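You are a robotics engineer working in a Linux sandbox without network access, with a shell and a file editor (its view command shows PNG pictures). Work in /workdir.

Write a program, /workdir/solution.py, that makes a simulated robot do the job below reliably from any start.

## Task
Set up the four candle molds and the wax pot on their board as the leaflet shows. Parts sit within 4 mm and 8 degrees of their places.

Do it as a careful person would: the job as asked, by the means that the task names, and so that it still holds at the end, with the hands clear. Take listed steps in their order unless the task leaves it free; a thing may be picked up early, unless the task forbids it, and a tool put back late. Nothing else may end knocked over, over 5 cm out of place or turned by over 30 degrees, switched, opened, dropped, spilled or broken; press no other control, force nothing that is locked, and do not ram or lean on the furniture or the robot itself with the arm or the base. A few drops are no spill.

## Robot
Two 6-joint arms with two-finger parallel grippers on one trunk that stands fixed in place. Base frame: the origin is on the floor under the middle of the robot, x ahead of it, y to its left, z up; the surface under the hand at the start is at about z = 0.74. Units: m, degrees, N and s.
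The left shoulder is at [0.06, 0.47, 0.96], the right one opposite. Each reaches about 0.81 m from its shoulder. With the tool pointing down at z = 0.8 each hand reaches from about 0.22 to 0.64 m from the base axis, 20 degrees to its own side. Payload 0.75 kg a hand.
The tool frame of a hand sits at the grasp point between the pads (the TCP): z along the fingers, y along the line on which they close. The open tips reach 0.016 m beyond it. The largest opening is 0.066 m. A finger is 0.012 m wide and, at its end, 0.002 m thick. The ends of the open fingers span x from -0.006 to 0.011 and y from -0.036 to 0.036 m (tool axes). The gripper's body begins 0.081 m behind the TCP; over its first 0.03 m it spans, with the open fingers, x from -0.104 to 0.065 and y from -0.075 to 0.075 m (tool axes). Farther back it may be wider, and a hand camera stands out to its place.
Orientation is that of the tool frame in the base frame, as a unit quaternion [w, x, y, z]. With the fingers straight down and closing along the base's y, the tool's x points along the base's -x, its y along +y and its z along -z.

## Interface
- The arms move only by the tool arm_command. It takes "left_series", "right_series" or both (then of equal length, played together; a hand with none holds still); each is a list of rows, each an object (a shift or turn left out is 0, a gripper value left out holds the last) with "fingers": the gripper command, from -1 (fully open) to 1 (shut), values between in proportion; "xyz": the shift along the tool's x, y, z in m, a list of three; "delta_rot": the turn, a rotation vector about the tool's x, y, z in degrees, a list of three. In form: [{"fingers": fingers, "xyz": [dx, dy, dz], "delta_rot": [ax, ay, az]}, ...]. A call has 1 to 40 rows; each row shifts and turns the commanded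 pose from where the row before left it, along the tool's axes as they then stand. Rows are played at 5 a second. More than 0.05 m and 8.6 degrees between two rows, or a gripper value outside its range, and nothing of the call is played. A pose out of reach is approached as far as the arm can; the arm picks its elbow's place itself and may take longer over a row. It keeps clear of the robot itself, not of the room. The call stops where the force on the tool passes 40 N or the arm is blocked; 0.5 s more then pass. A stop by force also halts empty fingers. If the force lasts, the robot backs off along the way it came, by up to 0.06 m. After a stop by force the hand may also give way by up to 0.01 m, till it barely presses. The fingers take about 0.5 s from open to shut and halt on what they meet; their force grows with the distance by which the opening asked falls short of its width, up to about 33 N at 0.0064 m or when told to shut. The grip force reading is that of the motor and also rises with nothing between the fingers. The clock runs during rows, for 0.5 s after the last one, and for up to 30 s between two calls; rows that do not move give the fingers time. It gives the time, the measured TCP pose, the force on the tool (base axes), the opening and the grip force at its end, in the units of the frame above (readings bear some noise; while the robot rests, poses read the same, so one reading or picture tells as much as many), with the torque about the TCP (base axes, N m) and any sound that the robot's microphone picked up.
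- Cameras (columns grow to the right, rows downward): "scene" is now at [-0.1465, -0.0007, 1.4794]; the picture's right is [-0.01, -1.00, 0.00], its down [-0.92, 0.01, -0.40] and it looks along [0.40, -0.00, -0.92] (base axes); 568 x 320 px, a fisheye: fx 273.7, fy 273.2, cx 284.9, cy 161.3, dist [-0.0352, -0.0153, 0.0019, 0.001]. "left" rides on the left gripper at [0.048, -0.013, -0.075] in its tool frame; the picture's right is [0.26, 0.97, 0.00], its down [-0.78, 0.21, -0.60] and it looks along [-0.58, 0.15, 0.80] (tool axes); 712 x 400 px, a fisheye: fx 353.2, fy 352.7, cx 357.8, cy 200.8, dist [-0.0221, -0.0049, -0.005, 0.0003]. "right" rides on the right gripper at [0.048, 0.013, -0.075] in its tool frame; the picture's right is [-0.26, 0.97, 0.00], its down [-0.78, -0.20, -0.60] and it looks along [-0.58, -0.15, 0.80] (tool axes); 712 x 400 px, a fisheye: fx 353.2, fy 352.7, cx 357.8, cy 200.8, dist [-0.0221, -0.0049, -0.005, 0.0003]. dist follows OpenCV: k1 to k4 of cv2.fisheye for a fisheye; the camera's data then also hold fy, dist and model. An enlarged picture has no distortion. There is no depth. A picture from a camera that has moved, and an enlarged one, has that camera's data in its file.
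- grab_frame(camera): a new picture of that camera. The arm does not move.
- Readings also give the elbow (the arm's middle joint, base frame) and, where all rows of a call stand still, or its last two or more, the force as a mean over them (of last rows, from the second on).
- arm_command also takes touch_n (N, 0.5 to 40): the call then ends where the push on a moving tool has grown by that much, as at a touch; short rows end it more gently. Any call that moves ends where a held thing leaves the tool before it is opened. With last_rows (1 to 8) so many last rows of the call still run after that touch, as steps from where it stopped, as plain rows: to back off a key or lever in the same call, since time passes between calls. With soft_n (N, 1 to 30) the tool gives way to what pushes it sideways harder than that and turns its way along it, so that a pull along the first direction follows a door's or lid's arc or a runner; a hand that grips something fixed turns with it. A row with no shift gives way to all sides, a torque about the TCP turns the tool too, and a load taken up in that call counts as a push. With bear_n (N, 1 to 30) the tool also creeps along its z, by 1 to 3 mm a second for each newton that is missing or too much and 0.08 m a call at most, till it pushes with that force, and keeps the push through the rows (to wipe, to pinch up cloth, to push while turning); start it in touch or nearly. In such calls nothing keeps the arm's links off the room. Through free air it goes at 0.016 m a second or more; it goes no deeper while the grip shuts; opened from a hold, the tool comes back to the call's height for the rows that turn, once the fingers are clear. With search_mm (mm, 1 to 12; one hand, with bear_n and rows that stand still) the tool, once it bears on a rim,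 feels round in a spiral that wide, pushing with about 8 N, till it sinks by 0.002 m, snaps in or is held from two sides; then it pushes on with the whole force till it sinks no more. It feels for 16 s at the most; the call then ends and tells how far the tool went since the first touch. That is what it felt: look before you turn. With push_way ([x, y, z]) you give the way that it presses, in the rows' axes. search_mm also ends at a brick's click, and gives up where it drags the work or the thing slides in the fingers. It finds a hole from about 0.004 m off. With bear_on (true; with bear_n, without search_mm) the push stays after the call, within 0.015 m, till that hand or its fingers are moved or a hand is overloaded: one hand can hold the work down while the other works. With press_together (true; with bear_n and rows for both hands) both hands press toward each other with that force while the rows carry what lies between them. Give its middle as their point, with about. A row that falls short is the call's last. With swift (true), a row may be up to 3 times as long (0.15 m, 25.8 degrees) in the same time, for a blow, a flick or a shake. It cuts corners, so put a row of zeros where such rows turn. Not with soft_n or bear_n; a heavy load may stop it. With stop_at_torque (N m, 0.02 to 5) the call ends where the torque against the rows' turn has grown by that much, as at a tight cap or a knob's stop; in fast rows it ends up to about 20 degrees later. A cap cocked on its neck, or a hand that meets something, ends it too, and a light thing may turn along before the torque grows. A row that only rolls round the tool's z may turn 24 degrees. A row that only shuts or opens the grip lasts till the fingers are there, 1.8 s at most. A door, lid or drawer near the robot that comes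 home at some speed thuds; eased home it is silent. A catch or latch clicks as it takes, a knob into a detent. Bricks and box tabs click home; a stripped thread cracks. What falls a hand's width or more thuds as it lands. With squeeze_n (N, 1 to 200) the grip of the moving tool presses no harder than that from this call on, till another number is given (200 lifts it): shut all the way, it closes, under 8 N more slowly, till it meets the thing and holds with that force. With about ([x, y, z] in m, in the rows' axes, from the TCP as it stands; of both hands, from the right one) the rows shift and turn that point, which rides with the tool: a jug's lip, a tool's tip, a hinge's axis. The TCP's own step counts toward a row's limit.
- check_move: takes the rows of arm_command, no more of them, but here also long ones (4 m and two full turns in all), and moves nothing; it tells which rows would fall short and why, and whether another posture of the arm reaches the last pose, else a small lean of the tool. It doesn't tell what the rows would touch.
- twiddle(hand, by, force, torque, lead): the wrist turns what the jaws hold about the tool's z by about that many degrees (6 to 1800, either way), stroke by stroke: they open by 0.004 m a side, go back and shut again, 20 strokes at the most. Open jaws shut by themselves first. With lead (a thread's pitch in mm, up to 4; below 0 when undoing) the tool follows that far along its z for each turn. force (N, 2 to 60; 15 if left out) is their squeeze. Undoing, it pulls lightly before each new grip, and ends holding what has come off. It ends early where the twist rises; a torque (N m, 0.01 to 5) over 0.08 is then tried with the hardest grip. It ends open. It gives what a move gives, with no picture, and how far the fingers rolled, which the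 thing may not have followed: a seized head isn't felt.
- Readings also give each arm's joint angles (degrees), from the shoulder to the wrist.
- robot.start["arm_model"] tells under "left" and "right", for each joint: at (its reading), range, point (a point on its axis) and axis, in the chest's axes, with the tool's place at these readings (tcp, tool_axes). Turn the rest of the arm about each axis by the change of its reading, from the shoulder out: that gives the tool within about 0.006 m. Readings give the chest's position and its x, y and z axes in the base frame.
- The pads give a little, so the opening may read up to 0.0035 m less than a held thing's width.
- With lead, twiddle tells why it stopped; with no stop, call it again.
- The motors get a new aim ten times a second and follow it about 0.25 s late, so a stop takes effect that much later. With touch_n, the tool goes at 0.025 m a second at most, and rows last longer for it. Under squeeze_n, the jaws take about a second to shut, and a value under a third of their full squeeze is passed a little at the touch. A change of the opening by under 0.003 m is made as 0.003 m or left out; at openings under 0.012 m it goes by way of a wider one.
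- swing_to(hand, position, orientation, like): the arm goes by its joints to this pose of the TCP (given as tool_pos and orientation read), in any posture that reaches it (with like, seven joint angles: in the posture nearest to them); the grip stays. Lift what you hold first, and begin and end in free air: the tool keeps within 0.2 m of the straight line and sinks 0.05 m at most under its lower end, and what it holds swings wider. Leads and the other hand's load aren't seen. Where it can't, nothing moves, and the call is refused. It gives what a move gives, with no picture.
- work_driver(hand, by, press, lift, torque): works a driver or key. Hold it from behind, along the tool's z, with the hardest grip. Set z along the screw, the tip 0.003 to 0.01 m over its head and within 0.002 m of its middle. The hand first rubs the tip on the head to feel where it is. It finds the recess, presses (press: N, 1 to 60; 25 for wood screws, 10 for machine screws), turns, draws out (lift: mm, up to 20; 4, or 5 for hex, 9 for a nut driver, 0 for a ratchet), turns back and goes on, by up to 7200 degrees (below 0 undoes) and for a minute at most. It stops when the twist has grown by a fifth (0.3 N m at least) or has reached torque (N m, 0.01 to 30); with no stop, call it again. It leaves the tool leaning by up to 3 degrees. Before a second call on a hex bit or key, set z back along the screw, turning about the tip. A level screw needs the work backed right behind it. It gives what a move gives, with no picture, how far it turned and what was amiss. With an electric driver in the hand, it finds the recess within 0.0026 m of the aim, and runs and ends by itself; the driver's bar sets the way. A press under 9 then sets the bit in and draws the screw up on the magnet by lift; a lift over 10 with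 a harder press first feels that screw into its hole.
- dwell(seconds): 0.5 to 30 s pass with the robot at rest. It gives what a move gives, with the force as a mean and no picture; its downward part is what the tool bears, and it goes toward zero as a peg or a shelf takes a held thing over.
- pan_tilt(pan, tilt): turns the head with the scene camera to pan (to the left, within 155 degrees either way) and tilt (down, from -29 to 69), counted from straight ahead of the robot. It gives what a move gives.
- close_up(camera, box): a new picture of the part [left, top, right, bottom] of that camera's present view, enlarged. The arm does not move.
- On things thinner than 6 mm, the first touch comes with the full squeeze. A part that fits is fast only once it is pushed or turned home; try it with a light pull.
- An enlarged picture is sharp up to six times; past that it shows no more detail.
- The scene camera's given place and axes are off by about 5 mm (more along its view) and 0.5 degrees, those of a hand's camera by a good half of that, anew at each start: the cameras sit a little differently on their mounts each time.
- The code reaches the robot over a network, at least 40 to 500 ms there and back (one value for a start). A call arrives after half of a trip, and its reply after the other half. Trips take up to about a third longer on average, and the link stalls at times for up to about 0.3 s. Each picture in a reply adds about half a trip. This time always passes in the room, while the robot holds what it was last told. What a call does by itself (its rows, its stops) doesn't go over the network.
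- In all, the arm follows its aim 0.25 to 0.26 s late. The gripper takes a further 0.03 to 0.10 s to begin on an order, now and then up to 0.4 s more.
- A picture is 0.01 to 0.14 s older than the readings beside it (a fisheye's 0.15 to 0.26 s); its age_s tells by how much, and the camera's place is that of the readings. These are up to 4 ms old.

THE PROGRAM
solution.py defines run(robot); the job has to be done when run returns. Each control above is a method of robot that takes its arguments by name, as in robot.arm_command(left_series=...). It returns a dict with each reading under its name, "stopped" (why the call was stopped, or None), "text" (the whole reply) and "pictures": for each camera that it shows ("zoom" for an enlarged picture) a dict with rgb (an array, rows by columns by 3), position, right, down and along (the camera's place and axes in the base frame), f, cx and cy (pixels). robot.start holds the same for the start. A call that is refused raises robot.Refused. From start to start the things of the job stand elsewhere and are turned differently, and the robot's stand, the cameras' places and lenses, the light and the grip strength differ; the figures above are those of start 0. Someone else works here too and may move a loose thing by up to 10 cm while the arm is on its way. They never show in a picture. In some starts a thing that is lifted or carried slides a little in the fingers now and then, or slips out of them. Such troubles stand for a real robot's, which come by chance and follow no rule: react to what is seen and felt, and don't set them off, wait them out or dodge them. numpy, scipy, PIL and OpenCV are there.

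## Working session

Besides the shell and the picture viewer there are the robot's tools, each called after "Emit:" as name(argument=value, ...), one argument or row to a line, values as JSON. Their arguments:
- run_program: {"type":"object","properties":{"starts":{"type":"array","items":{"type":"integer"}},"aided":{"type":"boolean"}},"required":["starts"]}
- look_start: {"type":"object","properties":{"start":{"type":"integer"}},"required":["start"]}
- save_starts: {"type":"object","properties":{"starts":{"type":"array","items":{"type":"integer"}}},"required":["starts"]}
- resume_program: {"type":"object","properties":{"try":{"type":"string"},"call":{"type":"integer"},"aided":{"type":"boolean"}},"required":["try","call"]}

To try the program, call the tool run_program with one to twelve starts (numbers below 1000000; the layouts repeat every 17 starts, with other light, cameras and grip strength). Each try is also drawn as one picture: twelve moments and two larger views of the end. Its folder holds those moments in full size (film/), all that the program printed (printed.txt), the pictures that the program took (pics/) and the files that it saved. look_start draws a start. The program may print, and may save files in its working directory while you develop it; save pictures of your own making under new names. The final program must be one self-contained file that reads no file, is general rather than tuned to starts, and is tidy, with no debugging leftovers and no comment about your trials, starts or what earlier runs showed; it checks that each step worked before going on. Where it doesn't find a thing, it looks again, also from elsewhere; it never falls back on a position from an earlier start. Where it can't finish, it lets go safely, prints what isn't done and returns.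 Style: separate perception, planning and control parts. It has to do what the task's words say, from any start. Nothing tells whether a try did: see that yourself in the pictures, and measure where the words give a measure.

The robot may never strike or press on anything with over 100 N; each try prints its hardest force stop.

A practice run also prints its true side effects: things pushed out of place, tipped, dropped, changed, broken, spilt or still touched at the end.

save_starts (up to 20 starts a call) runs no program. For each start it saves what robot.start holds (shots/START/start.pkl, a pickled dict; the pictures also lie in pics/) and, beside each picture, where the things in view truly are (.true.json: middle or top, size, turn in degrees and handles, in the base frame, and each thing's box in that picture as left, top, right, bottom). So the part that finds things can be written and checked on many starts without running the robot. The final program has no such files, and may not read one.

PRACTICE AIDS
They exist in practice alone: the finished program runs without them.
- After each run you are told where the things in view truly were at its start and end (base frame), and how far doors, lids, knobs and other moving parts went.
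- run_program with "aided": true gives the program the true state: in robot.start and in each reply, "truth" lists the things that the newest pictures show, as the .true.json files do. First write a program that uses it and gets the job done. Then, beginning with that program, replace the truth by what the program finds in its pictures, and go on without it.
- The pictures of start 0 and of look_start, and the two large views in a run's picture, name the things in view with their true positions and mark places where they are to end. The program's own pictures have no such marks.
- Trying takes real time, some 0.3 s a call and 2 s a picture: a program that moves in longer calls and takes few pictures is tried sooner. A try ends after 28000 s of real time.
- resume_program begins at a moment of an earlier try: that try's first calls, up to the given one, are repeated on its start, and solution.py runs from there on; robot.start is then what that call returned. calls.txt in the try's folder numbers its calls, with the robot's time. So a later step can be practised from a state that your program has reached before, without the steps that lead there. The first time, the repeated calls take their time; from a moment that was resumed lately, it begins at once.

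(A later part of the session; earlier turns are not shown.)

Emit:
run_program(
  starts=[110,111,112,114,115,116],
  aided=true,
)

```text
start 110: the program ran to its end; ended at 1409 s after 589 calls; force stops 0; side effects: none; picture: runs/036_start110/film.png
truly, at the start (base frame, m): mold board middle [0.49, 0.05, 0.757], turned -90.0 degrees; floor seal middle [0.347, 0.145, 0.748], turned -109.0 degrees; side panel middle [0.475, 0.457, 0.794], turned 23.0 degrees; side panel middle [0.491, 0.418, 0.794], turned 23.0 degrees; side panel middle [0.508, 0.379, 0.794], turned 23.0 degrees; side panel middle [0.524, 0.341, 0.794], turned 23.0 degrees; clamp collar middle [0.351, 0.249, 0.752], turned -127.0 degrees; long bridge middle [0.381, 0.355, 0.749], turned -109.0 degrees; long wick pin middle [0.377, 0.468, 0.801], turned -121.0 degrees; votive mold middle [0.411, -0.313, 0.765], turned -160.0 degrees; short wick pin middle [0.37, 0.016, 0.78], turned -51.0 degrees; wick bar middle [0.353, -0.176, 0.749], turned -4.0 degrees; votive mold middle [0.455, -0.402, 0.765], turned -123.0 degrees; short wick pin middle [0.599, 0.237, 0.78], turned -38.0 degrees; wick bar middle [0.442, -0.229, 0.749], turned -109.0 degrees; votive mold middle [0.509, -0.241, 0.765], turned 85.0 degrees
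truly, at the end (base frame, m): mold board middle [0.49, 0.05, 0.757], turned -90.0 degrees; floor seal middle [0.49, 0.2, 0.776], turned 0.0 degrees; side panel middle [0.463, 0.2, 0.798], turned -90.0 degrees; side panel middle [0.491, 0.227, 0.798], turned 0.0 degrees; side panel middle [0.517, 0.2, 0.798], turned -90.0 degrees; side panel middle [0.49, 0.173, 0.798], turned 0.0 degrees; clamp collar middle [0.49, 0.2, 0.85], turned -90.0 degrees; long bridge middle [0.489, 0.2, 0.857], turned -90.0 degrees; long wick pin middle [0.489, 0.2, 0.831], turned 0.0 degrees; votive mold middle [0.489, 0.045, 0.773], turned -43.0 degrees; short wick pin middle [0.49, 0.045, 0.792], turned -37.0 degrees; wick bar middle [0.49, 0.045, 0.803], turned 180.0 degrees; votive mold middle [0.489, -0.023, 0.773], turned 14.0 degrees; short wick pin middle [0.488, 0.112, 0.792], turned 7.0 degrees; wick bar middle [0.49, -0.024, 0.803], turned 0.0 degrees; votive mold middle [0.489, 0.112, 0.773], turned -139.0 degrees
Placed a floor seal.
Placed a wide panel.
Setback: stopped in row 6 (left hand): the held thing left the tool; the commanded pose is now the measured one.
Placed a wide panel.
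Placed a narrow panel.
Placed a narrow panel.
Placed a collar.
Placed a bridge.
Placed a long wick pin.
Placed a votive mold.
Placed a votive mold.
Placed a votive mold.
Setback: stopped in row 5 (right hand): the held thing left the tool; the commanded pose is now the measured one.
Placed a short wick pin.
Placed a short wick pin.
Placed a short wick pin.
Placed a wick bar.
Placed a wick bar.
Placed a wick bar.
Placed a wax pot.
All parts are in place.
placed 18 calls 589 t 1409.1 cpu 234

start 111: the program ran to its end; ended at 1147 s after 482 calls; force stops 0; side effects: none; picture: runs/036_start111/film.png
truly, at the start (base frame, m): mold board middle [0.44, -0.05, 0.757], turned -90.0 degrees; floor seal middle [0.305, 0.043, 0.748], turned -55.0 degrees; side panel middle [0.476, 0.326, 0.794], turned 30.0 degrees; side panel middle [0.497, 0.29, 0.794], turned 30.0 degrees; side panel middle [0.518, 0.253, 0.794], turned 30.0 degrees; side panel middle [0.539, 0.217, 0.794], turned 30.0 degrees; clamp collar middle [0.331, 0.135, 0.752], turned -100.0 degrees; long bridge middle [0.318, 0.229, 0.749], turned 20.0 degrees; long wick pin middle [0.378, 0.318, 0.801], turned -73.0 degrees; votive mold middle [0.348, -0.125, 0.765], turned -177.0 degrees; short wick pin middle [0.55, 0.092, 0.78], turned 138.0 degrees; wick bar middle [0.419, -0.337, 0.749], turned 109.0 degrees; votive mold middle [0.515, -0.37, 0.765], turned 36.0 degrees; short wick pin middle [0.284, -0.194, 0.78], turned -27.0 degrees; wick bar middle [0.584, -0.254, 0.749], turned -24.0 degrees; votive mold middle [0.32, -0.306, 0.765], turned -81.0 degrees
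truly, at the end (base frame, m): mold board middle [0.44, -0.05, 0.757], turned -90.0 degrees; floor seal middle [0.44, 0.1, 0.776], turned -180.0 degrees; side panel middle [0.413, 0.1, 0.798], turned -90.0 degrees; side panel middle [0.44, 0.127, 0.798], turned 0.0 degrees; side panel middle [0.467, 0.1, 0.798], turned -90.0 degrees; side panel middle [0.44, 0.073, 0.798], turned 0.0 degrees; clamp collar middle [0.44, 0.1, 0.85], turned -180.0 degrees; long bridge middle [0.44, 0.1, 0.857], turned -90.0 degrees; long wick pin middle [0.44, 0.1, 0.831], turned -90.0 degrees; votive mold middle [0.441, 0.013, 0.773], turned -73.0 degrees; short wick pin middle [0.441, 0.013, 0.792], turned -176.0 degrees; wick bar middle [0.44, -0.056, 0.803], turned 0.0 degrees; votive mold middle [0.441, -0.124, 0.773], turned 6.0 degrees; short wick pin middle [0.439, -0.056, 0.792], turned 29.0 degrees; wick bar middle [0.442, 0.014, 0.803], turned 1.0 degrees; votive mold middle [0.439, -0.056, 0.773], turned 10.0 degrees
Placed a floor seal.
Placed a wide panel.
Placed a wide panel.
Placed a narrow panel.
Placed a narrow panel.
Placed a collar.
Placed a bridge.
Placed a long wick pin.
Placed a votive mold.
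Placed a votive mold.
Placed a votive mold.
Placed a short wick pin.
Placed a short wick pin.
Placed a short wick pin.
Placed a wick bar.
Placed a wick bar.
Placed a wick bar.
Placed a wax pot.
All parts are in place.
placed 18 calls 482 t 1147.0 cpu 140

start 112: the program ran to its end; ended at 1314 s after 586 calls; force stops 0; side effects: none; picture: runs/036_start112/film.png
truly, at the start (base frame, m): mold board middle [0.445, 0.056, 0.757], turned -92.0 degrees; floor seal middle [0.315, 0.058, 0.748], turned -88.0 degrees; side panel middle [0.456, 0.464, 0.794], turned -20.0 degrees; side panel middle [0.441, 0.424, 0.794], turned -20.0 degrees; side panel middle [0.427, 0.385, 0.794], turned -20.0 degrees; side panel middle [0.412, 0.345, 0.794], turned -20.0 degrees; clamp collar middle [0.301, 0.246, 0.752], turned 171.0 degrees; long bridge middle [0.298, 0.344, 0.749], turned 178.0 degrees; long wick pin middle [0.289, 0.445, 0.801], turned -76.0 degrees; votive mold middle [0.443, -0.222, 0.765], turned 11.0 degrees; short wick pin middle [0.33, -0.027, 0.78], turned 97.0 degrees; wick bar middle [0.342, 0.152, 0.749], turned 60.0 degrees; votive mold middle [0.322, -0.258, 0.765], turned -22.0 degrees; short wick pin middle [0.564, -0.106, 0.78], turned -137.0 degrees; wick bar middle [0.558, -0.311, 0.749], turned 108.0 degrees; votive mold middle [0.444, -0.362, 0.765], turned -156.0 degrees
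truly, at the end (base frame, m): mold board middle [0.445, 0.056, 0.757], turned -92.0 degrees; floor seal middle [0.452, 0.206, 0.776], turned -93.0 degrees; side panel middle [0.425, 0.207, 0.798], turned -92.0 degrees; side panel middle [0.453, 0.233, 0.798], turned -2.0 degrees; side panel middle [0.479, 0.205, 0.798], turned -92.0 degrees; side panel middle [0.451, 0.178, 0.798], turned -2.0 degrees; clamp collar middle [0.452, 0.206, 0.85], turned -92.0 degrees; long bridge middle [0.452, 0.205, 0.857], turned 88.0 degrees; long wick pin middle [0.453, 0.205, 0.831], turned -123.0 degrees; votive mold middle [0.449, 0.118, 0.773], turned 144.0 degrees; short wick pin middle [0.448, 0.118, 0.792], turned 123.0 degrees; wick bar middle [0.448, 0.119, 0.803], turned 178.0 degrees; votive mold middle [0.445, 0.05, 0.773], turned 96.0 degrees; short wick pin middle [0.441, -0.017, 0.792], turned -110.0 degrees; wick bar middle [0.442, -0.017, 0.803], turned -3.0 degrees; votive mold middle [0.442, -0.018, 0.773], turned 140.0 degrees
Placed a floor seal.
Placed a wide panel.
Placed a wide panel.
Placed a narrow panel.
Placed a narrow panel.
Placed a collar.
Setback: the fingers missed the bridge.
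Setback: the bridge isn't where it was.
Placed a bridge.
Placed a long wick pin.
Placed a votive mold.
Placed a votive mold.
Placed a votive mold.
Placed a short wick pin.
Placed a short wick pin.
Placed a short wick pin.
Placed a wick bar.
Placed a wick bar.
Placed a wick bar.
Placed a wax pot.
Giving up: arm_command was refused: -1.003030303030303 is not a number from -1 to 1.
All parts are in place.
placed 18 calls 585 t 1313.9 cpu 157

start 114: the program ran to its end; ended at 1377 s after 535 calls; force stops 0; side effects: none; picture: runs/036_start114/film.png
truly, at the start (base frame, m): mold board middle [0.537, -0.051, 0.757], turned -89.0 degrees; floor seal middle [0.413, -0.011, 0.748], turned -11.0 degrees; side panel middle [0.536, 0.396, 0.794], turned 2.0 degrees; side panel middle [0.538, 0.354, 0.794], turned 2.0 degrees; side panel middle [0.539, 0.312, 0.794], turned 2.0 degrees; side panel middle [0.541, 0.27, 0.794], turned 2.0 degrees; clamp collar middle [0.417, 0.084, 0.752], turned 99.0 degrees; long bridge middle [0.417, 0.191, 0.749], turned -49.0 degrees; long wick pin middle [0.416, 0.294, 0.801], turned -74.0 degrees; votive mold middle [0.399, -0.518, 0.765], turned -77.0 degrees; short wick pin middle [0.432, -0.196, 0.78], turned -37.0 degrees; wick bar middle [0.349, -0.316, 0.749], turned -111.0 degrees; votive mold middle [0.415, -0.284, 0.765], turned 19.0 degrees; short wick pin middle [0.429, -0.079, 0.78], turned -42.0 degrees; wick bar middle [0.575, -0.523, 0.749], turned 98.0 degrees; votive mold middle [0.571, -0.386, 0.765], turned 160.0 degrees
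truly, at the end (base frame, m): mold board middle [0.537, -0.051, 0.757], turned -89.0 degrees; floor seal middle [0.533, 0.1, 0.776], turned 92.0 degrees; side panel middle [0.506, 0.099, 0.798], turned -89.0 degrees; side panel middle [0.533, 0.127, 0.798], turned 1.0 degrees; side panel middle [0.561, 0.1, 0.798], turned 91.0 degrees; side panel middle [0.534, 0.072, 0.798], turned 1.0 degrees; clamp collar middle [0.533, 0.099, 0.85], turned 91.0 degrees; long bridge middle [0.533, 0.099, 0.857], turned -89.0 degrees; long wick pin middle [0.534, 0.099, 0.831], turned 61.0 degrees; votive mold middle [0.539, -0.124, 0.773], turned -151.0 degrees; short wick pin middle [0.538, -0.057, 0.792], turned 69.0 degrees; wick bar middle [0.537, -0.057, 0.803], turned 1.0 degrees; votive mold middle [0.535, 0.012, 0.773], turned 125.0 degrees; short wick pin middle [0.535, 0.012, 0.792], turned -10.0 degrees; wick bar middle [0.539, -0.124, 0.803], turned -179.0 degrees; votive mold middle [0.537, -0.057, 0.773], turned -64.0 degrees
Placed a floor seal.
Placed a wide panel.
Placed a wide panel.
Placed a narrow panel.
Placed a narrow panel.
Placed a collar.
Placed a bridge.
Placed a long wick pin.
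Placed a votive mold.
Placed a votive mold.
Placed a votive mold.
Placed a short wick pin.
Placed a short wick pin.
Placed a short wick pin.
Placed a wick bar.
Placed a wick bar.
Placed a wick bar.
Placed a wax pot.
All parts are in place.
placed 18 calls 535 t 1376.8 cpu 141

start 115: the program ran to its end; ended at 1231 s after 506 calls; force stops 0; side effects: none; picture: runs/036_start115/film.png
truly, at the start (base frame, m): mold board middle [0.49, -0.05, 0.757], turned -90.0 degrees; floor seal middle [0.317, 0.042, 0.748], turned -18.0 degrees; side panel middle [0.489, 0.355, 0.794], turned -3.0 degrees; side panel middle [0.486, 0.313, 0.794], turned -3.0 degrees; side panel middle [0.484, 0.271, 0.794], turned -3.0 degrees; side panel middle [0.481, 0.229, 0.794], turned -3.0 degrees; clamp collar middle [0.338, 0.133, 0.752], turned -97.0 degrees; long bridge middle [0.614, 0.284, 0.749], turned -77.0 degrees; long wick pin middle [0.348, 0.306, 0.801], turned -82.0 degrees; votive mold middle [0.345, -0.42, 0.765], turned 154.0 degrees; short wick pin middle [0.639, 0.092, 0.78], turned 60.0 degrees; wick bar middle [0.383, -0.162, 0.749], turned 96.0 degrees; votive mold middle [0.667, -0.429, 0.765], turned -38.0 degrees; short wick pin middle [0.375, -0.239, 0.78], turned -98.0 degrees; wick bar middle [0.413, -0.012, 0.749], turned 80.0 degrees; votive mold middle [0.555, -0.554, 0.765], turned -15.0 degrees
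truly, at the end (base frame, m): mold board middle [0.49, -0.05, 0.757], turned -90.0 degrees; floor seal middle [0.49, 0.1, 0.776], turned 0.0 degrees; side panel middle [0.463, 0.1, 0.798], turned -90.0 degrees; side panel middle [0.49, 0.127, 0.798], turned 0.0 degrees; side panel middle [0.517, 0.1, 0.798], turned -90.0 degrees; side panel middle [0.49, 0.073, 0.798], turned 0.0 degrees; clamp collar middle [0.49, 0.1, 0.85], turned -90.0 degrees; long bridge middle [0.49, 0.1, 0.857], turned -90.0 degrees; long wick pin middle [0.49, 0.1, 0.831], turned 166.0 degrees; votive mold middle [0.489, 0.012, 0.773], turned 108.0 degrees; short wick pin middle [0.49, 0.011, 0.792], turned 106.0 degrees; wick bar middle [0.491, -0.056, 0.803], turned 0.0 degrees; votive mold middle [0.49, -0.055, 0.773], turned 23.0 degrees; short wick pin middle [0.49, -0.124, 0.792], turned -83.0 degrees; wick bar middle [0.491, 0.012, 0.803], turned -180.0 degrees; votive mold middle [0.489, -0.124, 0.773], turned 45.0 degrees
Placed a floor seal.
Placed a wide panel.
Placed a wide panel.
Placed a narrow panel.
Placed a narrow panel.
Placed a collar.
Placed a bridge.
Placed a long wick pin.
Placed a votive mold.
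Placed a votive mold.
Placed a votive mold.
Placed a short wick pin.
Placed a short wick pin.
Placed a short wick pin.
Placed a wick bar.
Placed a wick bar.
Placed a wick bar.
Placed a wax pot.
All parts are in place.
placed 18 calls 506 t 1231.3 cpu 149

start 116: the program ran to its end; ended at 603 s after 280 calls; force stops 0; side effects: none; picture: runs/036_start116/film.png
truly, at the start (base frame, m): mold board middle [0.482, 0.01, 0.757], turned -88.0 degrees; floor seal middle [0.368, 0.076, 0.748], turned 28.0 degrees; side panel middle [0.586, 0.415, 0.794], turned -12.0 degrees; side panel middle [0.577, 0.374, 0.794], turned -12.0 degrees; side panel middle [0.568, 0.333, 0.794], turned -12.0 degrees; side panel middle [0.56, 0.292, 0.794], turned -12.0 degrees; clamp collar middle [0.344, 0.226, 0.752], turned 83.0 degrees; long bridge middle [0.61, 0.174, 0.749], turned 67.0 degrees; long wick pin middle [0.359, 0.415, 0.801], turned -124.0 degrees; votive mold middle [0.44, -0.297, 0.765], turned -75.0 degrees; short wick pin middle [0.362, -0.208, 0.78], turned -87.0 degrees; wick bar middle [0.516, -0.481, 0.749], turned 36.0 degrees; votive mold middle [0.334, -0.374, 0.765], turned -55.0 degrees; short wick pin middle [0.334, -0.058, 0.78], turned -17.0 degrees; wick bar middle [0.429, -0.42, 0.749], turned 45.0 degrees; votive mold middle [0.553, -0.348, 0.765], turned -127.0 degrees
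truly, at the end (base frame, m): mold board middle [0.482, 0.01, 0.757], turned -88.0 degrees; floor seal middle [0.477, 0.161, 0.776], turned 2.0 degrees; side panel middle [0.45, 0.159, 0.798], turned -88.0 degrees; side panel middle [0.477, 0.187, 0.798], turned 2.0 degrees; side panel middle [0.504, 0.161, 0.798], turned -88.0 degrees; side panel middle [0.478, 0.133, 0.798], turned 2.0 degrees; clamp collar middle [0.344, 0.226, 0.752], turned 83.0 degrees; long bridge middle [0.61, 0.174, 0.749], turned 67.0 degrees; long wick pin middle [0.359, 0.415, 0.801], turned -124.0 degrees; votive mold middle [0.44, -0.297, 0.765], turned -75.0 degrees; short wick pin middle [0.362, -0.208, 0.78], turned -87.0 degrees; wick bar middle [0.516, -0.481, 0.749], turned 36.0 degrees; votive mold middle [0.334, -0.374, 0.765], turned -55.0 degrees; short wick pin middle [0.334, -0.058, 0.78], turned -17.0 degrees; wick bar middle [0.429, -0.42, 0.749], turned 45.0 degrees; votive mold middle [0.553, -0.348, 0.765], turned -127.0 degrees
Placed a floor seal.
Placed a wide panel.
Placed a wide panel.
Placed a narrow panel.
Placed a narrow panel.
Setback: the collar isn't where it was.
Setback: the collar isn't where it was.
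Setback: no collar is to be seen that a hand can bring to its place.
Setback: the collar isn't where it was.
Setback: the collar isn't where it was.
Setback: no collar is to be seen that a hand can bring to its place.
Setback: the collar isn't where it was.
Setback: the collar isn't where it was.
Giving up: too many setbacks.
Not in place: 1 x collar, 1 x bridge, 1 x long wick pin, 3 x votive mold, 3 x short wick pin, 3 x wick bar, 1 x wax pot
placed 5 calls 280 t 603.3 cpu 94
```

```bash
cd /workdir/tools; python3 st.py 036 | cut -c1-700; grep -n -E "collar|SURVEY|SCAN" ../runs/036_start116/trace.txt | sed 's/  */ /g' | cut -c1-170 | head -40
```

```text
036_start110 96:wide panel Setback: stopped in row 6 (left hand): the held thing left the tool.; 107:FALLEN wide panel 0.77 moved (-3.2 -1.0 -30.8) lean 3 ERR (-0.4 -0.0 -0.4) yaw -0.2 tilt 2.8/3 45.0s; 118:wide panel dh[-0.4 -0.1 -3.8][-0.1  0.2 -0.6]; 342:short wick pin Setback: stopped in row 5 (right hand): the held thing left the tool.; 354:FALLEN short wick pin 0.81 moved (39.6 -26.2 -86.5) lean 102  14.4s; 368:short wick pin hand_over; 394:short wick pin dh[6.2 0.1 0.1][ 0.  -4.8  0. ]; 576:wax pot dh[ 0.5 -0.2 -6.4][-0.1 -0.6  0. ]
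    low: WA.collar=0.00@206 FIb=0.00@261 WAb=0.42@206 FI.short wi=0.43@375 CHL.short wi=0.47@387
036_start111 145:narrow panel dh[ 0.   0.  -3.8][ 0.  -0.1  0.1]; 228:long wick pin dh[ 0.5 -0.3 -2.7][-0.1  0.2 -0. ]; 347:short wick pin dh[-0.1 -0.3 -5.2][-0.2 -0.1 -0. ]
    low: WA.collar=0.58@187
036_start112 210:bridge Setback: the fingers missed the bridge.; 216:bridge Setback: the bridge isn't where it was.; 249:bridge(11.0)#2; 493:wick bar dh[-0.   1.1  7.1][0.7 0.  0.2]; 548:wick bar dh[-0.8  0.   0.1][ 0.   3.3 -0.1]; 550:wick bar(4.0)#2; 585:wax pot Giving up: arm_command was refused: -1.003030303030303 is not a number from -1 to 1.
    low: WA.collar=0.00@194 FI.bridge=0.00@216 FIb=0.12@202
036_start114 132:narrow panel dh[-0.3 -0.1 -3. ][-0.   0.5  0.2]; 245:long wick pin dh[-0.  -0.3 -3.3][-0.1  0.1  0. ]
    low: WA.wide pan=0.57@69
036_start115 211:bridge(4.0)#2; 500:wax pot(20.0)#2
    low: 
036_start116 92:wide panel dh[-0.1  0.  -4.4][ 0.1 -0.1  0.1]; 186:collar Setback: the collar isn't where it was.; 196:collar Setback: the collar isn't where it was.; 217:collar Setback: no collar is to be seen that a hand can bring to its place.; 226:collar Setback: the collar isn't where it was.; 236:collar Setback: the collar isn't where it was.; 257:collar Setback: no collar is to be seen that a hand can bring to its place.; 266:collar Setback: the collar isn't where it was.; 276:collar Setback: the collar isn't where it was.; 276:collar Giving up: too many setbacks.; 280:collar Not in place: 1 x collar, 1 x bridge, 1 x long wick pin, 3 x votive mold, 3 x short wick pin, 3 x wi
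    low: FI.collar=0.00@186 WA.narrow p=0.57@169
6: 3 5.3 collar LOST
23: 6 12.5 collar LOST
40: 11 14.1 collar (341.8 218.6 740.0)(82.7 0.0) ERR (0.2 -0.5 -0.3) yaw -0.3 tilt 0.0/0
56: 11 14.1 SURVEY 13.5s
178: 183 393.0 fill collar (-150.0 0.0 98.0)
181: 186 401.8 FIND_PART l | collar 0.00/351 @(-220.4 -131.1 -0.1)(-0.0 0.0 -9.3) ERR (0.3 -0.7 -0.4) yaw -0.3 tilt 0.0/0 0.6s RAISED
182: 186 401.8 PRINT Setback: the collar isn't where it was.
185: 193 412.5 collar (341.9 218.6 740.0)(82.8 0.0) ERR (0.3 -0.7 -0.4) yaw -0.2 tilt 0.0/0
186: 193 412.5 SURVEY 1.6s
187: 193 412.5 fill collar (-150.0 0.0 98.0)
190: 196 421.4 FIND_PART l | collar 0.00/338 @(-220.4 -131.1 -0.1)(-0.0 0.0 80.8) ERR (0.3 -0.7 -0.4) yaw -0.2 tilt 0.0/0 0.7s RAISED
191: 196 421.4 PRINT Setback: the collar isn't where it was.
194: 202 437.2 collar LOST
195: 202 437.2 SCAN 0.1s
196: 204 441.4 collar LOST
197: 204 441.4 SCAN 0.1s
198: 206 446.4 collar LOST
199: 206 446.4 SCAN 0.1s
200: 208 450.5 collar LOST
201: 208 450.5 SCAN 0.1s
202: 211 460.0 collar LOST
203: 211 460.0 SCAN 0.1s
204: 213 463.5 collar LOST
205: 213 463.5 SCAN 0.1s
206: 215 468.5 collar LOST
207: 215 468.5 SCAN 0.1s
208: 217 472.1 collar LOST
209: 217 472.1 SCAN 0.1s
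210: 217 472.1 fill collar (-150.0 0.0 98.0)
211: 217 472.1 PRINT Setback: no collar is to be seen that a hand can bring to its place.
213: 223 479.2 collar (341.9 218.6 740.0)(82.8 0.0) ERR (0.3 -0.7 -0.4) yaw -0.2 tilt 0.0/0
214: 223 479.2 SURVEY 1.6s
215: 223 479.2 fill collar (-150.0 0.0 98.0)
218: 226 488.2 FIND_PART l | collar 0.00/413 @(-220.4 -131.1 -0.1)(-0.0 0.0 -9.2) ERR (0.3 -0.7 -0.4) yaw -0.2 tilt 0.0/0 0.7s RAISED
219: 226 488.2 PRINT Setback: the collar isn't where it was.
222: 233 498.6 collar (341.9 218.6 740.0)(82.8 0.0) ERR (0.3 -0.7 -0.4) yaw -0.3 tilt 0.0/0
223: 233 498.6 SURVEY 1.4s
224: 233 498.6 fill collar (-150.0 0.0 98.0)
227: 236 507.5 FIND_PART l | collar 0.00/338 @(-220.4 -131.1 -0.1)(-0.0 0.0 170.7) ERR (0.3 -0.7 -0.4) yaw -0.3 tilt 0.0/0 0.6s RAISED
228: 236 507.5 PRINT Setback: the collar isn't where it was.
```

```bash
cd /workdir; ls; wc -l src/*; cat src/00_head.py src/21_models.py
```

```text
pics
runs
shots
solution.py
src
src_bak_0605
start0
tools
view
    21 src/00_head.py
    98 src/10_geometry.py
   129 src/20_shape.py
   107 src/21_models.py
   140 src/22_kinds.py
   371 src/30_view.py
   169 src/31_search.py
   240 src/32_eyes.py
   117 src/40_kin.py
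   359 src/50_plan.py
   154 src/60_control.py
   318 src/70_job.py
  2223 total
"""Sets up the candle mold set on its board, step by step as its leaflet shows.

Perception fits edge models of the parts to enlarged camera pictures and learns how far the arms' readings are off.
Planning picks a hand and a grasp that reach and clear both ends of each move, with a hand-over where one arm can't.
Control steers the soft arms by their joint readings and sets the parts down under the eye of the cameras.
Lengths are in metres; a pose is a 4 x 4 matrix; a part's own frame has its origin in the middle of its foot.
"""
import itertools
from collections import Counter
from contextlib import suppress
from dataclasses import dataclass
from functools import cached_property, lru_cache

import cv2
import numpy as np
from scipy.spatial import ConvexHull, KDTree
from scipy.spatial.transform import Rotation

MM = 0.001
DEG = np.pi / 180
TABLE_Z = 0.74
# Hue range in degrees and saturation range, after white balance on the table.
COLOURS = {"wood": ((15, 48), (0.25, 1)), "green": ((80, 160), (0.12, 1)), "red": ((-15, 18), (0.45, 1)),
           "blue": ((190, 235), (0.3, 1)), "brass": ((32, 58), (0.4, 1)), "brown": ((5, 38), (0.2, 1))}

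BOARD_TOP, BOARD_FLOOR = 28, 8
PILLAR_X, POCKET_XS, POT_X = -150, (-62, 6, 74), 152
RACK_SLOTS = (-63, -21, 21, 63)
FINGER_TIP = np.array([2.5, 0, 16]) * MM


def board_shape():
    shape = Shape("wood", 2.5).rectangle(200, 50, BOARD_TOP).rectangle(200, 50, 2).block(200, 50, 0, BOARD_TOP - 1.2)
    shape.spacing = 1.8
    shape.rectangle(30.6, 30.6, BOARD_TOP, PILLAR_X).rectangle(29.6, 29.6, BOARD_TOP - 1, PILLAR_X)
    shape.rectangle(24.95, 24.95, BOARD_TOP - 0.3, PILLAR_X)
    for side in (-1, 1):
        shape.rectangle(5.55, 20, BOARD_TOP + 0.15, PILLAR_X + side * 38.5)
    for x in POCKET_XS:
        shape.circle(22.1, BOARD_TOP, x)
    return shape.circle(28.4, BOARD_TOP, POT_X)


def rack_shape():
    shape, ends = Shape("wood", 2.0), [-99] + [y + side * 2.5 for y in RACK_SLOTS for side in (-1, 1)] + [81]
    for low, high in zip(ends[::2], ends[1::2]):
        shape.rectangle(37.5, (high - low) / 2, 23, 0, (high + low) / 2)
    return shape.rectangle(37.5, 90, 0, 0, -9).uprights(37.5, 90, 0, 23, 0, -9).block(37.5, 90, 0, 22.5, 0, -9)


def leaflet_shape():
    sheet = [(0, -211, 0), (0, 211, 0), (150, 211, 260), (150, -211, 260)]
    return Shape(None, 6).loop(sheet).solid(sheet + [(150, -211, 0), (150, 211, 0)])


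def with_funnel(shape, top):
    return shape.rectangle(5.3, 5.3, top).rectangle(2.5, 2.5, top - 2.8)


def seal_shape():
    return with_funnel(Shape("red", 1.2).box(24.6, 24.6, 0, 15).rectangle(23.6, 23.6, 16), 16)


def collar_shape():
    shape = Shape("green", 1.5).rectangle(34.5, 34.5, 0).rectangle(34.5, 34.5, 14).uprights(34.5, 34.5, 0, 14)
    shape.rectangle(23.5, 23.5, 14)
    for side in (-1, 1):
        shape.block(34.5, 5.5, 0, 14, 0, side * 29).block(5.5, 34.5, 0, 14, side * 29, 0)
    for i, j in QUADRANTS:
        for half_x, half_y, x, y in ((5, 2, i * 29.5, j * 10.5), (2, 5, j * 10.5, i * 29.5)):
            shape.rectangle(half_x, half_y, 23.3, x, y).uprights(half_x, half_y, 14, 23.3, x, y)
            shape.block(half_x, half_y, 14, 23.3, x, y)
    return shape


def beam_shape(colour, half):
    """The bridge or a wick bar: a beam on two low feet, with a hole for the pin."""
    shape = Shape(colour, 1.2).rectangle(half, 8, 18).uprights(half, 8, 0, 18).block(half, 8, 4, 18)
    for side in (-1, 1):
        shape.line((5 - half, side * 8, 4), (half - 5, side * 8, 4))
        shape.rectangle(2.5, 8, 0, side * (half - 2.5)).block(2.5, 8, 0, 5, side * (half - 2.5))
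    return with_funnel(shape, 18)


def long_pin_shape():
    return Shape(None, 1.2).rod((0, 0, 0), (0, 0, 99), 2).cylinder(7, 99, 113).circle(5, 115)


def short_pin_shape():
    return Shape("brass", 1.2).cylinder(17, 0, 2).rod((0, 0, 2), (0, 0, 79), 2).circle(2, 79)


def with_handle(shape):
    bends = ((27, 0, 65.4), (47.6, 0, 64.5), (47.6, 0, 35.4), (27, 0, 31.2))
    for start, end in zip(bends, bends[1:]):
        shape.rod(start, end, 2.6)
    return shape


def finger_edges(width):
    """The outline of both fingers as the hand's own camera sees them when they are wide open."""
    shape = Shape(None, 1.0)
    for side in (-1, 1):
        gap, mirror = np.array([0, width / MM / 2, 0]), np.array([1, side, 1])
        for start, end in (((7.4, 0, 16), (-2.4, 0, 16)), ((-2.4, 0, 16), (-18.1, 4.35, -28)),
                           ((7.4, 2.28, 16), (14.8, 17.7, -20))):
            shape.line((gap + start) * mirror, (gap + end) * mirror)
    return shape


@lru_cache(maxsize=None)
def fingers_shape(width):
    blade = [(x, y, 16) for x in (-2.4, 7.4) for y in (0, 2.3)] + [(x, y, -41) for x in (-23, 19.5) for y in (5.3, 26.5)]
    root = [(x, y, z) for x, z in ((-23, -41), (20, -40), (28, -46), (28, -56), (21, -76), (-28, -76), (-28, -56))
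            for y in (5, 27)]
    shape = Shape()
    for side, piece in itertools.product((-1, 1), (blade, root)):
        shape.solid((np.array(piece) + (0, width / MM / 2, 0)) * (1, side, 1))
    return shape


@lru_cache(maxsize=None)
def hand_shape(width):
    """The fingers at an opening, and with a little to spare the rail, the camera, the motor and the wrist."""
    shape = Shape()
    shape.solids += fingers_shape(width).solids
    shape.block(35, 81, -116, -72).block(21, 34, -104, -62, 50)
    return shape.block(47, 32, -154, -87, -63).block(40, 40, -239, -112)
```

```bash
cd /workdir; cat src/30_view.py
```

```text
# ======================================================================================================================
# Perception: pictures, and fitting models to them
# ======================================================================================================================

FAINT = 3.0 ** 2
CLEARLY_BETTER = 0.12


class View:
    """An enlarged picture, which has no distortion."""

    def __init__(self, picture, camera):
        self.camera = camera
        self.rgb = cv2.GaussianBlur(picture["rgb"].astype(np.float32), (0, 0), 0.9)
        self.size = np.array(self.rgb.shape[1::-1])
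        self.focal, self.centre = float(picture["f"]), np.array([picture["cx"], picture["cy"]], np.float32)
        self.white = white_of(picture["rgb"])
        self.masks, self.fields = {}, {}

    def project(self, points):
        return points[..., :2] / np.maximum(points[..., 2:], 1e-4) * self.focal + self.centre

    def normals(self, points, tangents):
        """Unit normals in the picture of edges that are given in the camera's frame."""
        along = tangents[..., :2] * points[..., 2:] - points[..., :2] * tangents[..., 2:]
        return unit(np.stack([along[..., 1], -along[..., 0]], axis=-1))

    def contains(self, points, border=4):
        pixels = self.project(points)
        return (points[..., 2] > 0.01) & ((pixels > border) & (pixels < self.size - 1 - border)).all(axis=-1)

    def mask(self, colour):
        """Which pixels have one of the COLOURS."""
        if colour not in self.masks:
            if "hsv" not in self.masks:
                self.masks["hsv"] = cv2.split(cv2.cvtColor(self.rgb / self.white / 255, cv2.COLOR_RGB2HSV))
            hue, saturation, value = self.masks["hsv"]
            hues, saturations = COLOURS[colour]
            self.masks[colour] = (((hue - hues[0]) % 360 <= hues[1] - hues[0]) & (value > 0.06)
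                                  & (saturation >= saturations[0]) & (saturation <= saturations[1])).astype(np.uint8)
        return self.masks[colour]

    def near(self, colour):
        """1 on and just beside pixels of the colour, else 0."""
        if colour is None:
            return np.ones(self.rgb.shape[:2], np.float32)
        return cv2.dilate(self.mask(colour), np.ones((7, 7), np.uint8)).astype(np.float32)

    def edge_field(self, colour, blur):
        """Edge directions as doubled angles, weighted by contrast and blurred; at half the picture's size."""
        blur = max(0.6, round(blur) / 2)
        if (colour, blur) not in self.fields:
            small = cv2.resize(self.rgb, None, fx=0.5, fy=0.5, interpolation=cv2.INTER_AREA)
            dx, dy = (cv2.Sobel(small, cv2.CV_32F, *order) / 8 for order in ((1, 0), (0, 1)))
            xx, yy, xy = (dx * dx).sum(axis=2), (dy * dy).sum(axis=2), (dx * dy).sum(axis=2)
            weight = self.near(colour)[::2, ::2] / (xx + yy + FAINT + 12 * np.median(xx + yy)) * max(1.0, blur)
            self.fields = {(colour, blur): cv2.GaussianBlur(np.dstack([xx - yy, 2 * xy]) * weight[..., None], (0, 0), blur)}
        return self.fields[colour, blur]

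    def agreement(self, points, tangents, poses, colour, blur):
        """How well the picture's edges agree with a thing's, for each of many poses of it."""
        every, edge_field, scores = len(points) // 150 + 1, self.edge_field(colour, blur), []
        points, tangents = (np.c_[array, np.full(len(array), last)][::every].T.astype(np.float32)
                            for array, last in ((points, 1), (tangents, 0)))
        lens = np.c_[np.diag([self.focal / 2, self.focal / 2, 0])[:, :2], np.r_[(self.centre - 0.5) / 2, 1]]
        projection = lens @ inverse(self.camera.pose)[:3]
        for chunk in np.array_split(poses, len(poses) // 300 + 1):
            rows = np.ascontiguousarray((projection @ chunk).transpose(1, 0, 2), np.float32).reshape(-1, 4)
            (x, y, depth), (dx, dy, dz) = ((rows @ array).reshape(3, len(chunk), -1) for array in (points, tangents))
            depth = np.maximum(depth, 1e-4)
            x, y = x / depth, y / depth
            dx, dy = dx - x * dz, dy - y * dz
            found = cv2.remap(edge_field, x, y, cv2.INTER_LINEAR)
            xx, yy = dx * dx, dy * dy
            matches = (found[..., 0] * (yy - xx) - found[..., 1] * 2 * dx * dy) / (xx + yy + 1e-6)
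            scores.append(np.clip(matches, -0.2, 0.8).mean(axis=1))
        return np.concatenate(scores)

    def edges_across(self, pixels, normals, reach, colour):
        """Offsets and weights of the strongest edges on lines of the given reach through the pixels."""
        offsets = np.arange(-reach - 2, reach + 3)
        lines = pixels[:, None] + offsets[None, :, None] * normals[:, None]
        sideways = (normals[:, ::-1] * (1, -1))[:, None]
        profile = np.mean([sample(self.rgb, lines + k * sideways) for k in (-2.5, 0, 2.5)], axis=0)
        slope = np.linalg.norm(profile[:, 2:] - profile[:, :-2], axis=2) / 2
        before, here, after = slope[:, :-2], slope[:, 1:-1], slope[:, 2:]
        strength = np.where((here > before) & (here >= after) & (here > 1.3), here, 0)
        strength = strength * sample(self.near(colour), lines[:, 2:-2])
        exact = offsets[2:-2] + np.clip(0.5 * (before - after) / np.minimum(before - 2 * here + after, -1e-6), -1, 1)
        best = np.argsort(-strength, axis=1)[:, :5]
        strength = np.take_along_axis(strength, best, axis=1)
        return np.take_along_axis(exact, best, axis=1), strength / (strength + 4.0)


def camera_pose(picture):
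    axes = Rotation.from_matrix(np.column_stack([picture["right"], picture["down"], picture["along"]]))
    return pose(picture["position"], axes.as_matrix())


def sample(image, pixels):
    return cv2.remap(image, pixels.astype(np.float32), None, cv2.INTER_LINEAR, borderMode=cv2.BORDER_REPLICATE)


def white_of(rgb):
    """The colour cast of a picture, from its greyish pixels."""
    pixels = rgb[::4, ::4].reshape(-1, 3).astype(np.float32) + 1
    grey = pixels[(pixels.min(axis=1) > 0.8 * pixels.max(axis=1)) & (pixels.min(axis=1) > 70)]
    return np.median(grey / grey.mean(axis=1, keepdims=True), axis=0) if len(grey) > 200 else np.ones(3, np.float32)


class Lens:
    """The fisheye of one camera, for choosing the part of its view to enlarge."""

    def __init__(self, picture):
        self.matrix = np.array([[picture["f"], 0, picture["cx"]], [0, picture["fy"], picture["cy"]], [0, 0, 1]], float)
        self.distortion, self.size = np.array(picture["dist"], float), np.array(picture["rgb"].shape[1::-1])

    def project(self, points):
        flat = points[:, :2] / np.maximum(points[:, 2:], 0.01)
        return cv2.fisheye.distortPoints(flat[None], self.matrix, self.distortion)[0]

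    def contains(self, points):
        pixels = self.project(points)
        return ((pixels > 5) & (pixels < self.size - 5)).all(axis=1)

    def box_round(self, points, margin):
        """A square within the picture round points in the camera's frame, with a margin in pixels."""
        pixels = np.clip(self.project(points), 0, self.size)
        side = int(np.clip(np.ptp(pixels, axis=0).max() + 2 * margin, self.size[0] / 5, self.size[1]))
        left, top = np.clip((pixels.min(axis=0) + pixels.max(axis=0) - side) / 2, 0, self.size - side).astype(int)
        return [int(left), int(top), int(left) + side, int(top) + side]


class Body:
    """A camera or a thing. If it has a base, it keeps its local pose on that as the base moves."""

    def __init__(self, local, shape=None, base=None):
        self.local, self.shape, self.base = local, shape, base

    @property
    def pose(self):
        return self.base.pose @ self.local if self.base else self.local

    @pose.setter
    def pose(self, where):
        self.local = inverse(self.base.pose) @ where if self.base else where

    def put_on(self, base):
        where, self.base = self.pose, base
        self.pose = where


class Doubt:
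    """How far a body may be from its present pose: standard deviations along and about the axes of a pivot."""

    def __init__(self, body, pivot, deviations):
        self.hinge, self.pivot, self.deviations = inverse(body.pose) @ pivot, pivot, deviations

    def rows(self, body):
        """Weighted equations that draw the body back to where it was."""
        return (step_transfer(self.hinge) / self.deviations[:, None],
                step_between(body.pose @ self.hinge, self.pivot) / self.deviations)


def sliding(thing, shift, turn, tilt=0.05):
    """The doubt about a thing that may have slid by millimetres, and turned or tilted by degrees, where it stands."""
    return Doubt(thing, pose(thing.pose[:3, 3]), spread((shift, shift, 0.2), (tilt, tilt, turn)))


class Sighting:
    """The edges of one thing in one picture."""

    def __init__(self, view, thing, blockers=()):
        self.view, self.camera, self.thing, self.blockers = view, view.camera, thing, blockers
        self.pick_edges()

    def relative(self):
        return inverse(self.camera.pose) @ self.thing.pose

    def pick_edges(self, most=420):
        """Takes the model's edge points that should be visible, spread evenly over their length in the picture."""
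        relative = self.relative()
        points, tangents = self.thing.shape.edges(inverse(relative)[:3, 3])
        seen = carry(relative, points)
        lengths = np.linalg.norm(np.cross(seen, tangents @ relative[:3, :3].T), axis=1) / (seen ** 2).sum(axis=1)
        keep = np.flatnonzero(self.view.contains(seen))
        for other in self.blockers:
            if other is not self.thing and len(keep):
                into_other = inverse(other.pose)
                there = carry(into_other @ self.thing.pose, points[keep])
                keep = keep[~other.shape.hides(carry(into_other, self.camera.pose[:3, 3]), there, 0.6 * MM)]
        self.in_sight = lengths[keep].sum() / (lengths.sum() + 1e-9)
        if len(keep):
            spacing = max(np.percentile(lengths[keep], 70), lengths[keep].sum() / most)
            keep = keep[np.diff(np.cumsum(lengths[keep]) // spacing, prepend=-1) > 0]
        self.points, self.tangents = points[keep], tangents[keep]

    def scale(self):
        """Pixels to the metre at the thing."""
        return self.view.focal / np.median(carry(self.relative(), self.points)[:, 2])

    def find(self, pivot, *plays):
        """Moves the thing, within its play along and about the pivot's axes, to where it is seen; gives the support.

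        Each further play is a wider one, which counts only if it explains the picture clearly better.
        """
        start, best = self.thing.pose, (-1.0, None)
        for play in plays:
            if best[0] + CLEARLY_BETTER < 1:
                self.thing.pose = start
                doubt = Doubt(self.thing, pivot, play / 2.5 + spread(0.05, 0.02))
                self.pick_edges()
                self.thing.pose = sweep([self], pivot, play) @ start
                fit([self], {self.thing: doubt})
                if (support := self.support()) > best[0] + CLEARLY_BETTER:
                    best = support, self.thing.pose
        support, self.thing.pose = best
        return support

    def follow(self, pivot, play):
        """Moves the thing within its play to where it is seen, unless too little of it shows."""
        before = self.thing.local
        if self.find(pivot, play) < 0.4:
            self.thing.local = before

    def agreement(self, poses, blur):
        return self.view.agreement(self.points, self.tangents, poses, self.thing.shape.colour, blur)

    def measure(self, reach):
        """Looks for edges within reach (in pixels) of where the model's edges fall."""
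        relative = self.relative()
        seen = carry(relative, self.points)
        self.pixels = self.view.project(seen)
        self.normals = self.view.normals(seen, self.tangents @ relative[:3, :3].T)
        self.offsets, self.weights = self.view.edges_across(self.pixels, self.normals, reach, self.thing.shape.colour)

    def misfit(self, tolerance):
        """For each model point the way to its likeliest edge, in pixels, and how far that match is trusted."""
        moved = ((self.view.project(carry(self.relative(), self.points)) - self.pixels) * self.normals).sum(axis=1)
        gaps = self.offsets - moved[:, None]
        trust = self.weights / (1 + (gaps / tolerance) ** 2) ** 2
        best = trust.argmax(axis=1)[:, None]
        return np.take_along_axis(gaps, best, axis=1)[:, 0], np.take_along_axis(trust, best, axis=1)[:, 0]

    def slopes(self):
        """How the edges move, in pixels, with a step of the camera and with a step of the thing."""
        relative = self.relative()
        seen = carry(relative, self.points)
        pull = np.c_[self.normals, -(self.normals * seen[:, :2]).sum(axis=1) / seen[:, 2]] * self.view.focal
        pull /= seen[:, 2:]
        local = pull @ relative[:3, :3]
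        return -np.c_[pull, np.cross(seen, pull)], np.c_[local, np.cross(self.points, local)]

    def share_on_edges(self):
        if len(self.points) < 12:
            return 0.0
        self.measure(4)
        limit = max(1.2, 0.3 * MM * self.scale())
        return float(((np.abs(self.offsets) < limit) & (self.weights > 0.3)).any(axis=1).mean())

    def support(self):
        """The share of the model's visible edge points that lie on an edge of the picture."""
        self.pick_edges()
        return self.share_on_edges()

    def traces(self, reach):
        """Place and direction of the edges in the picture, so scaled that 15 degrees count as much as the reach."""
        relative = self.relative()
        seen = carry(relative, self.points)
        x, y = self.view.normals(seen, self.tangents @ relative[:3, :3].T).T
        return np.c_[self.view.project(seen), 2 * reach * (x * x - y * y), 4 * reach * x * y]

    def merit(self, expected=False):
        """How surely the thing is there, from 0 to 1, going by the edges that no known thing would explain as well.

        It counts against it if those are only a part of its edges, unless it is expected there.
        """
        self.pick_edges()
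        if len(self.points) < 12:
            return 0.0
        reach, others = 3 * MM * self.scale(), [other for other in self.blockers if other is not self.thing]
        known = np.vstack([np.zeros((1, 4)), *(Sighting(self.view, other, others).traces(reach) for other in others)])
        own = KDTree(known).query(self.traces(reach))[0] > reach
        self.points, self.tangents = self.points[own], self.tangents[own]
        support, weight = self.share_on_edges(), 1 if expected else (1 + self.in_sight * own.mean()) / 2
        return weight * (support + self.agreement(self.thing.pose[None], 1)[0]) / 2 if support else 0.0


def sweep(sightings, pivot, play, finest=0.5 * MM, tries=8000):
    """The motion of a thing, within its play along and about the pivot's axes, that best matches its sightings.

    A coarse grid of motions is tried, then ever finer ones round the best few; a small motion wins a tie.
    """
    sightings = [sighting for sighting in sightings if len(sighting.points) >= 12]
    if not sightings:
        return np.eye(4)
    at_pivot = inverse(pivot) @ sightings[0].thing.pose
    points = carry(at_pivot, sightings[0].points)
    levers = np.r_[1, 1, 1, [np.linalg.norm(np.delete(points, axis, axis=1), axis=1).mean() + MM for axis in range(3)]]
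    stride = finest
    while np.prod(2 * np.round(play * levers / stride) + 1) > tries:
        stride *= 1.1
    steps = grid(play, stride / levers)
    while True:
        poses = pivot @ poses_of(steps) @ at_pivot
        scores = np.mean([sighting.agreement(poses, stride * sighting.scale()) for sighting in sightings], axis=0)
        scores -= 0.03 * ((steps / (play + 1e-9)) ** 2).sum(axis=1)
        if stride <= finest:
            return poses[scores.argmax()] @ inverse(sightings[0].thing.pose)
        best = peaks(steps * levers / stride, scores, 1.5, 14)
        stride *= 0.6
        steps = (steps[best, None] + grid(np.minimum(play, stride / levers), stride / levers)).reshape(-1, 6)


def fit(sightings, doubts, reaches=(1 * MM, 0.6 * MM, 0.35 * MM)):
    """Moves the doubted bodies so that the models' edges meet those in the pictures; gives each one's covariance."""
    place = {body: slice(6 * i, 6 * i + 6) for i, body in enumerate(doubts)}
    for reach in reaches:
        for sighting in sightings:
            sighting.pick_edges()
        pixels = {sighting: max(1.5, reach * sighting.scale()) for sighting in sightings if len(sighting.points) >= 6}
        for sighting in pixels:
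            sighting.measure(int(1.5 * pixels[sighting]) + 2)
        for tightness in (1.0, 0.8, 0.65, 0.5):
            rows, gaps = [], []
            for body, doubt in doubts.items():
                rows.append(np.zeros((6, 6 * len(doubts))))
                rows[-1][:, place[body]], gap = doubt.rows(body)
                gaps.append(gap)
            for sighting in pixels:
                gap, trust = sighting.misfit(max(1.0, tightness * pixels[sighting]))
                weight = np.sqrt(trust * min(1.0, 60 / len(gap))) / max(1.5, 0.4 * MM * sighting.scale())
                rows.append(np.zeros((len(gap), 6 * len(doubts))))
                gaps.append(gap * weight)
                for body, slope in zip((sighting.camera, sighting.thing), sighting.slopes()):
                    if body in place:
                        rows[-1][:, place[body]] = slope * weight[:, None]
            rows = np.vstack(rows)
            covariance = np.linalg.inv(rows.T @ rows)
            step = covariance @ rows.T @ np.concatenate(gaps)
            for body in doubts:
                body.pose = nudged(body.pose, step[place[body]])
    return {body: covariance[place[body], place[body]] for body in doubts}


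def step_transfer(relative):
    """Turns a small step of a frame into the step of another frame that rides on it at the relative pose."""
    back = relative[:3, :3].T
    lever = np.cross(relative[:3, 3], np.eye(3))
    return np.block([[back, back @ lever], [np.zeros((3, 3)), back]])


def grid(ranges, strides):
    """All points on a grid within the ranges on both sides of zero."""
    axes = [np.arange(-count, count + 1) * stride for count, stride in zip(np.round(ranges / strides), strides)]
    return np.stack(np.meshgrid(*axes, indexing="ij"), axis=-1).reshape(-1, len(axes))


def poses_of(steps):
    poses = np.tile(np.eye(4), (len(steps), 1, 1))
    poses[:, :3, :3], poses[:, :3, 3] = Rotation.from_rotvec(steps[:, 3:]).as_matrix(), steps[:, :3]
    return poses


def peaks(points, scores, radius, count):
    """The indices of the points with the best scores, no two of them within the radius."""
    order, best = np.argsort(-scores)[:5000], []
    while len(order) and len(best) < count:
        best.append(order[0])
        order = order[np.linalg.norm(points[order] - points[order[0]], axis=1) > radius]
    return best
```

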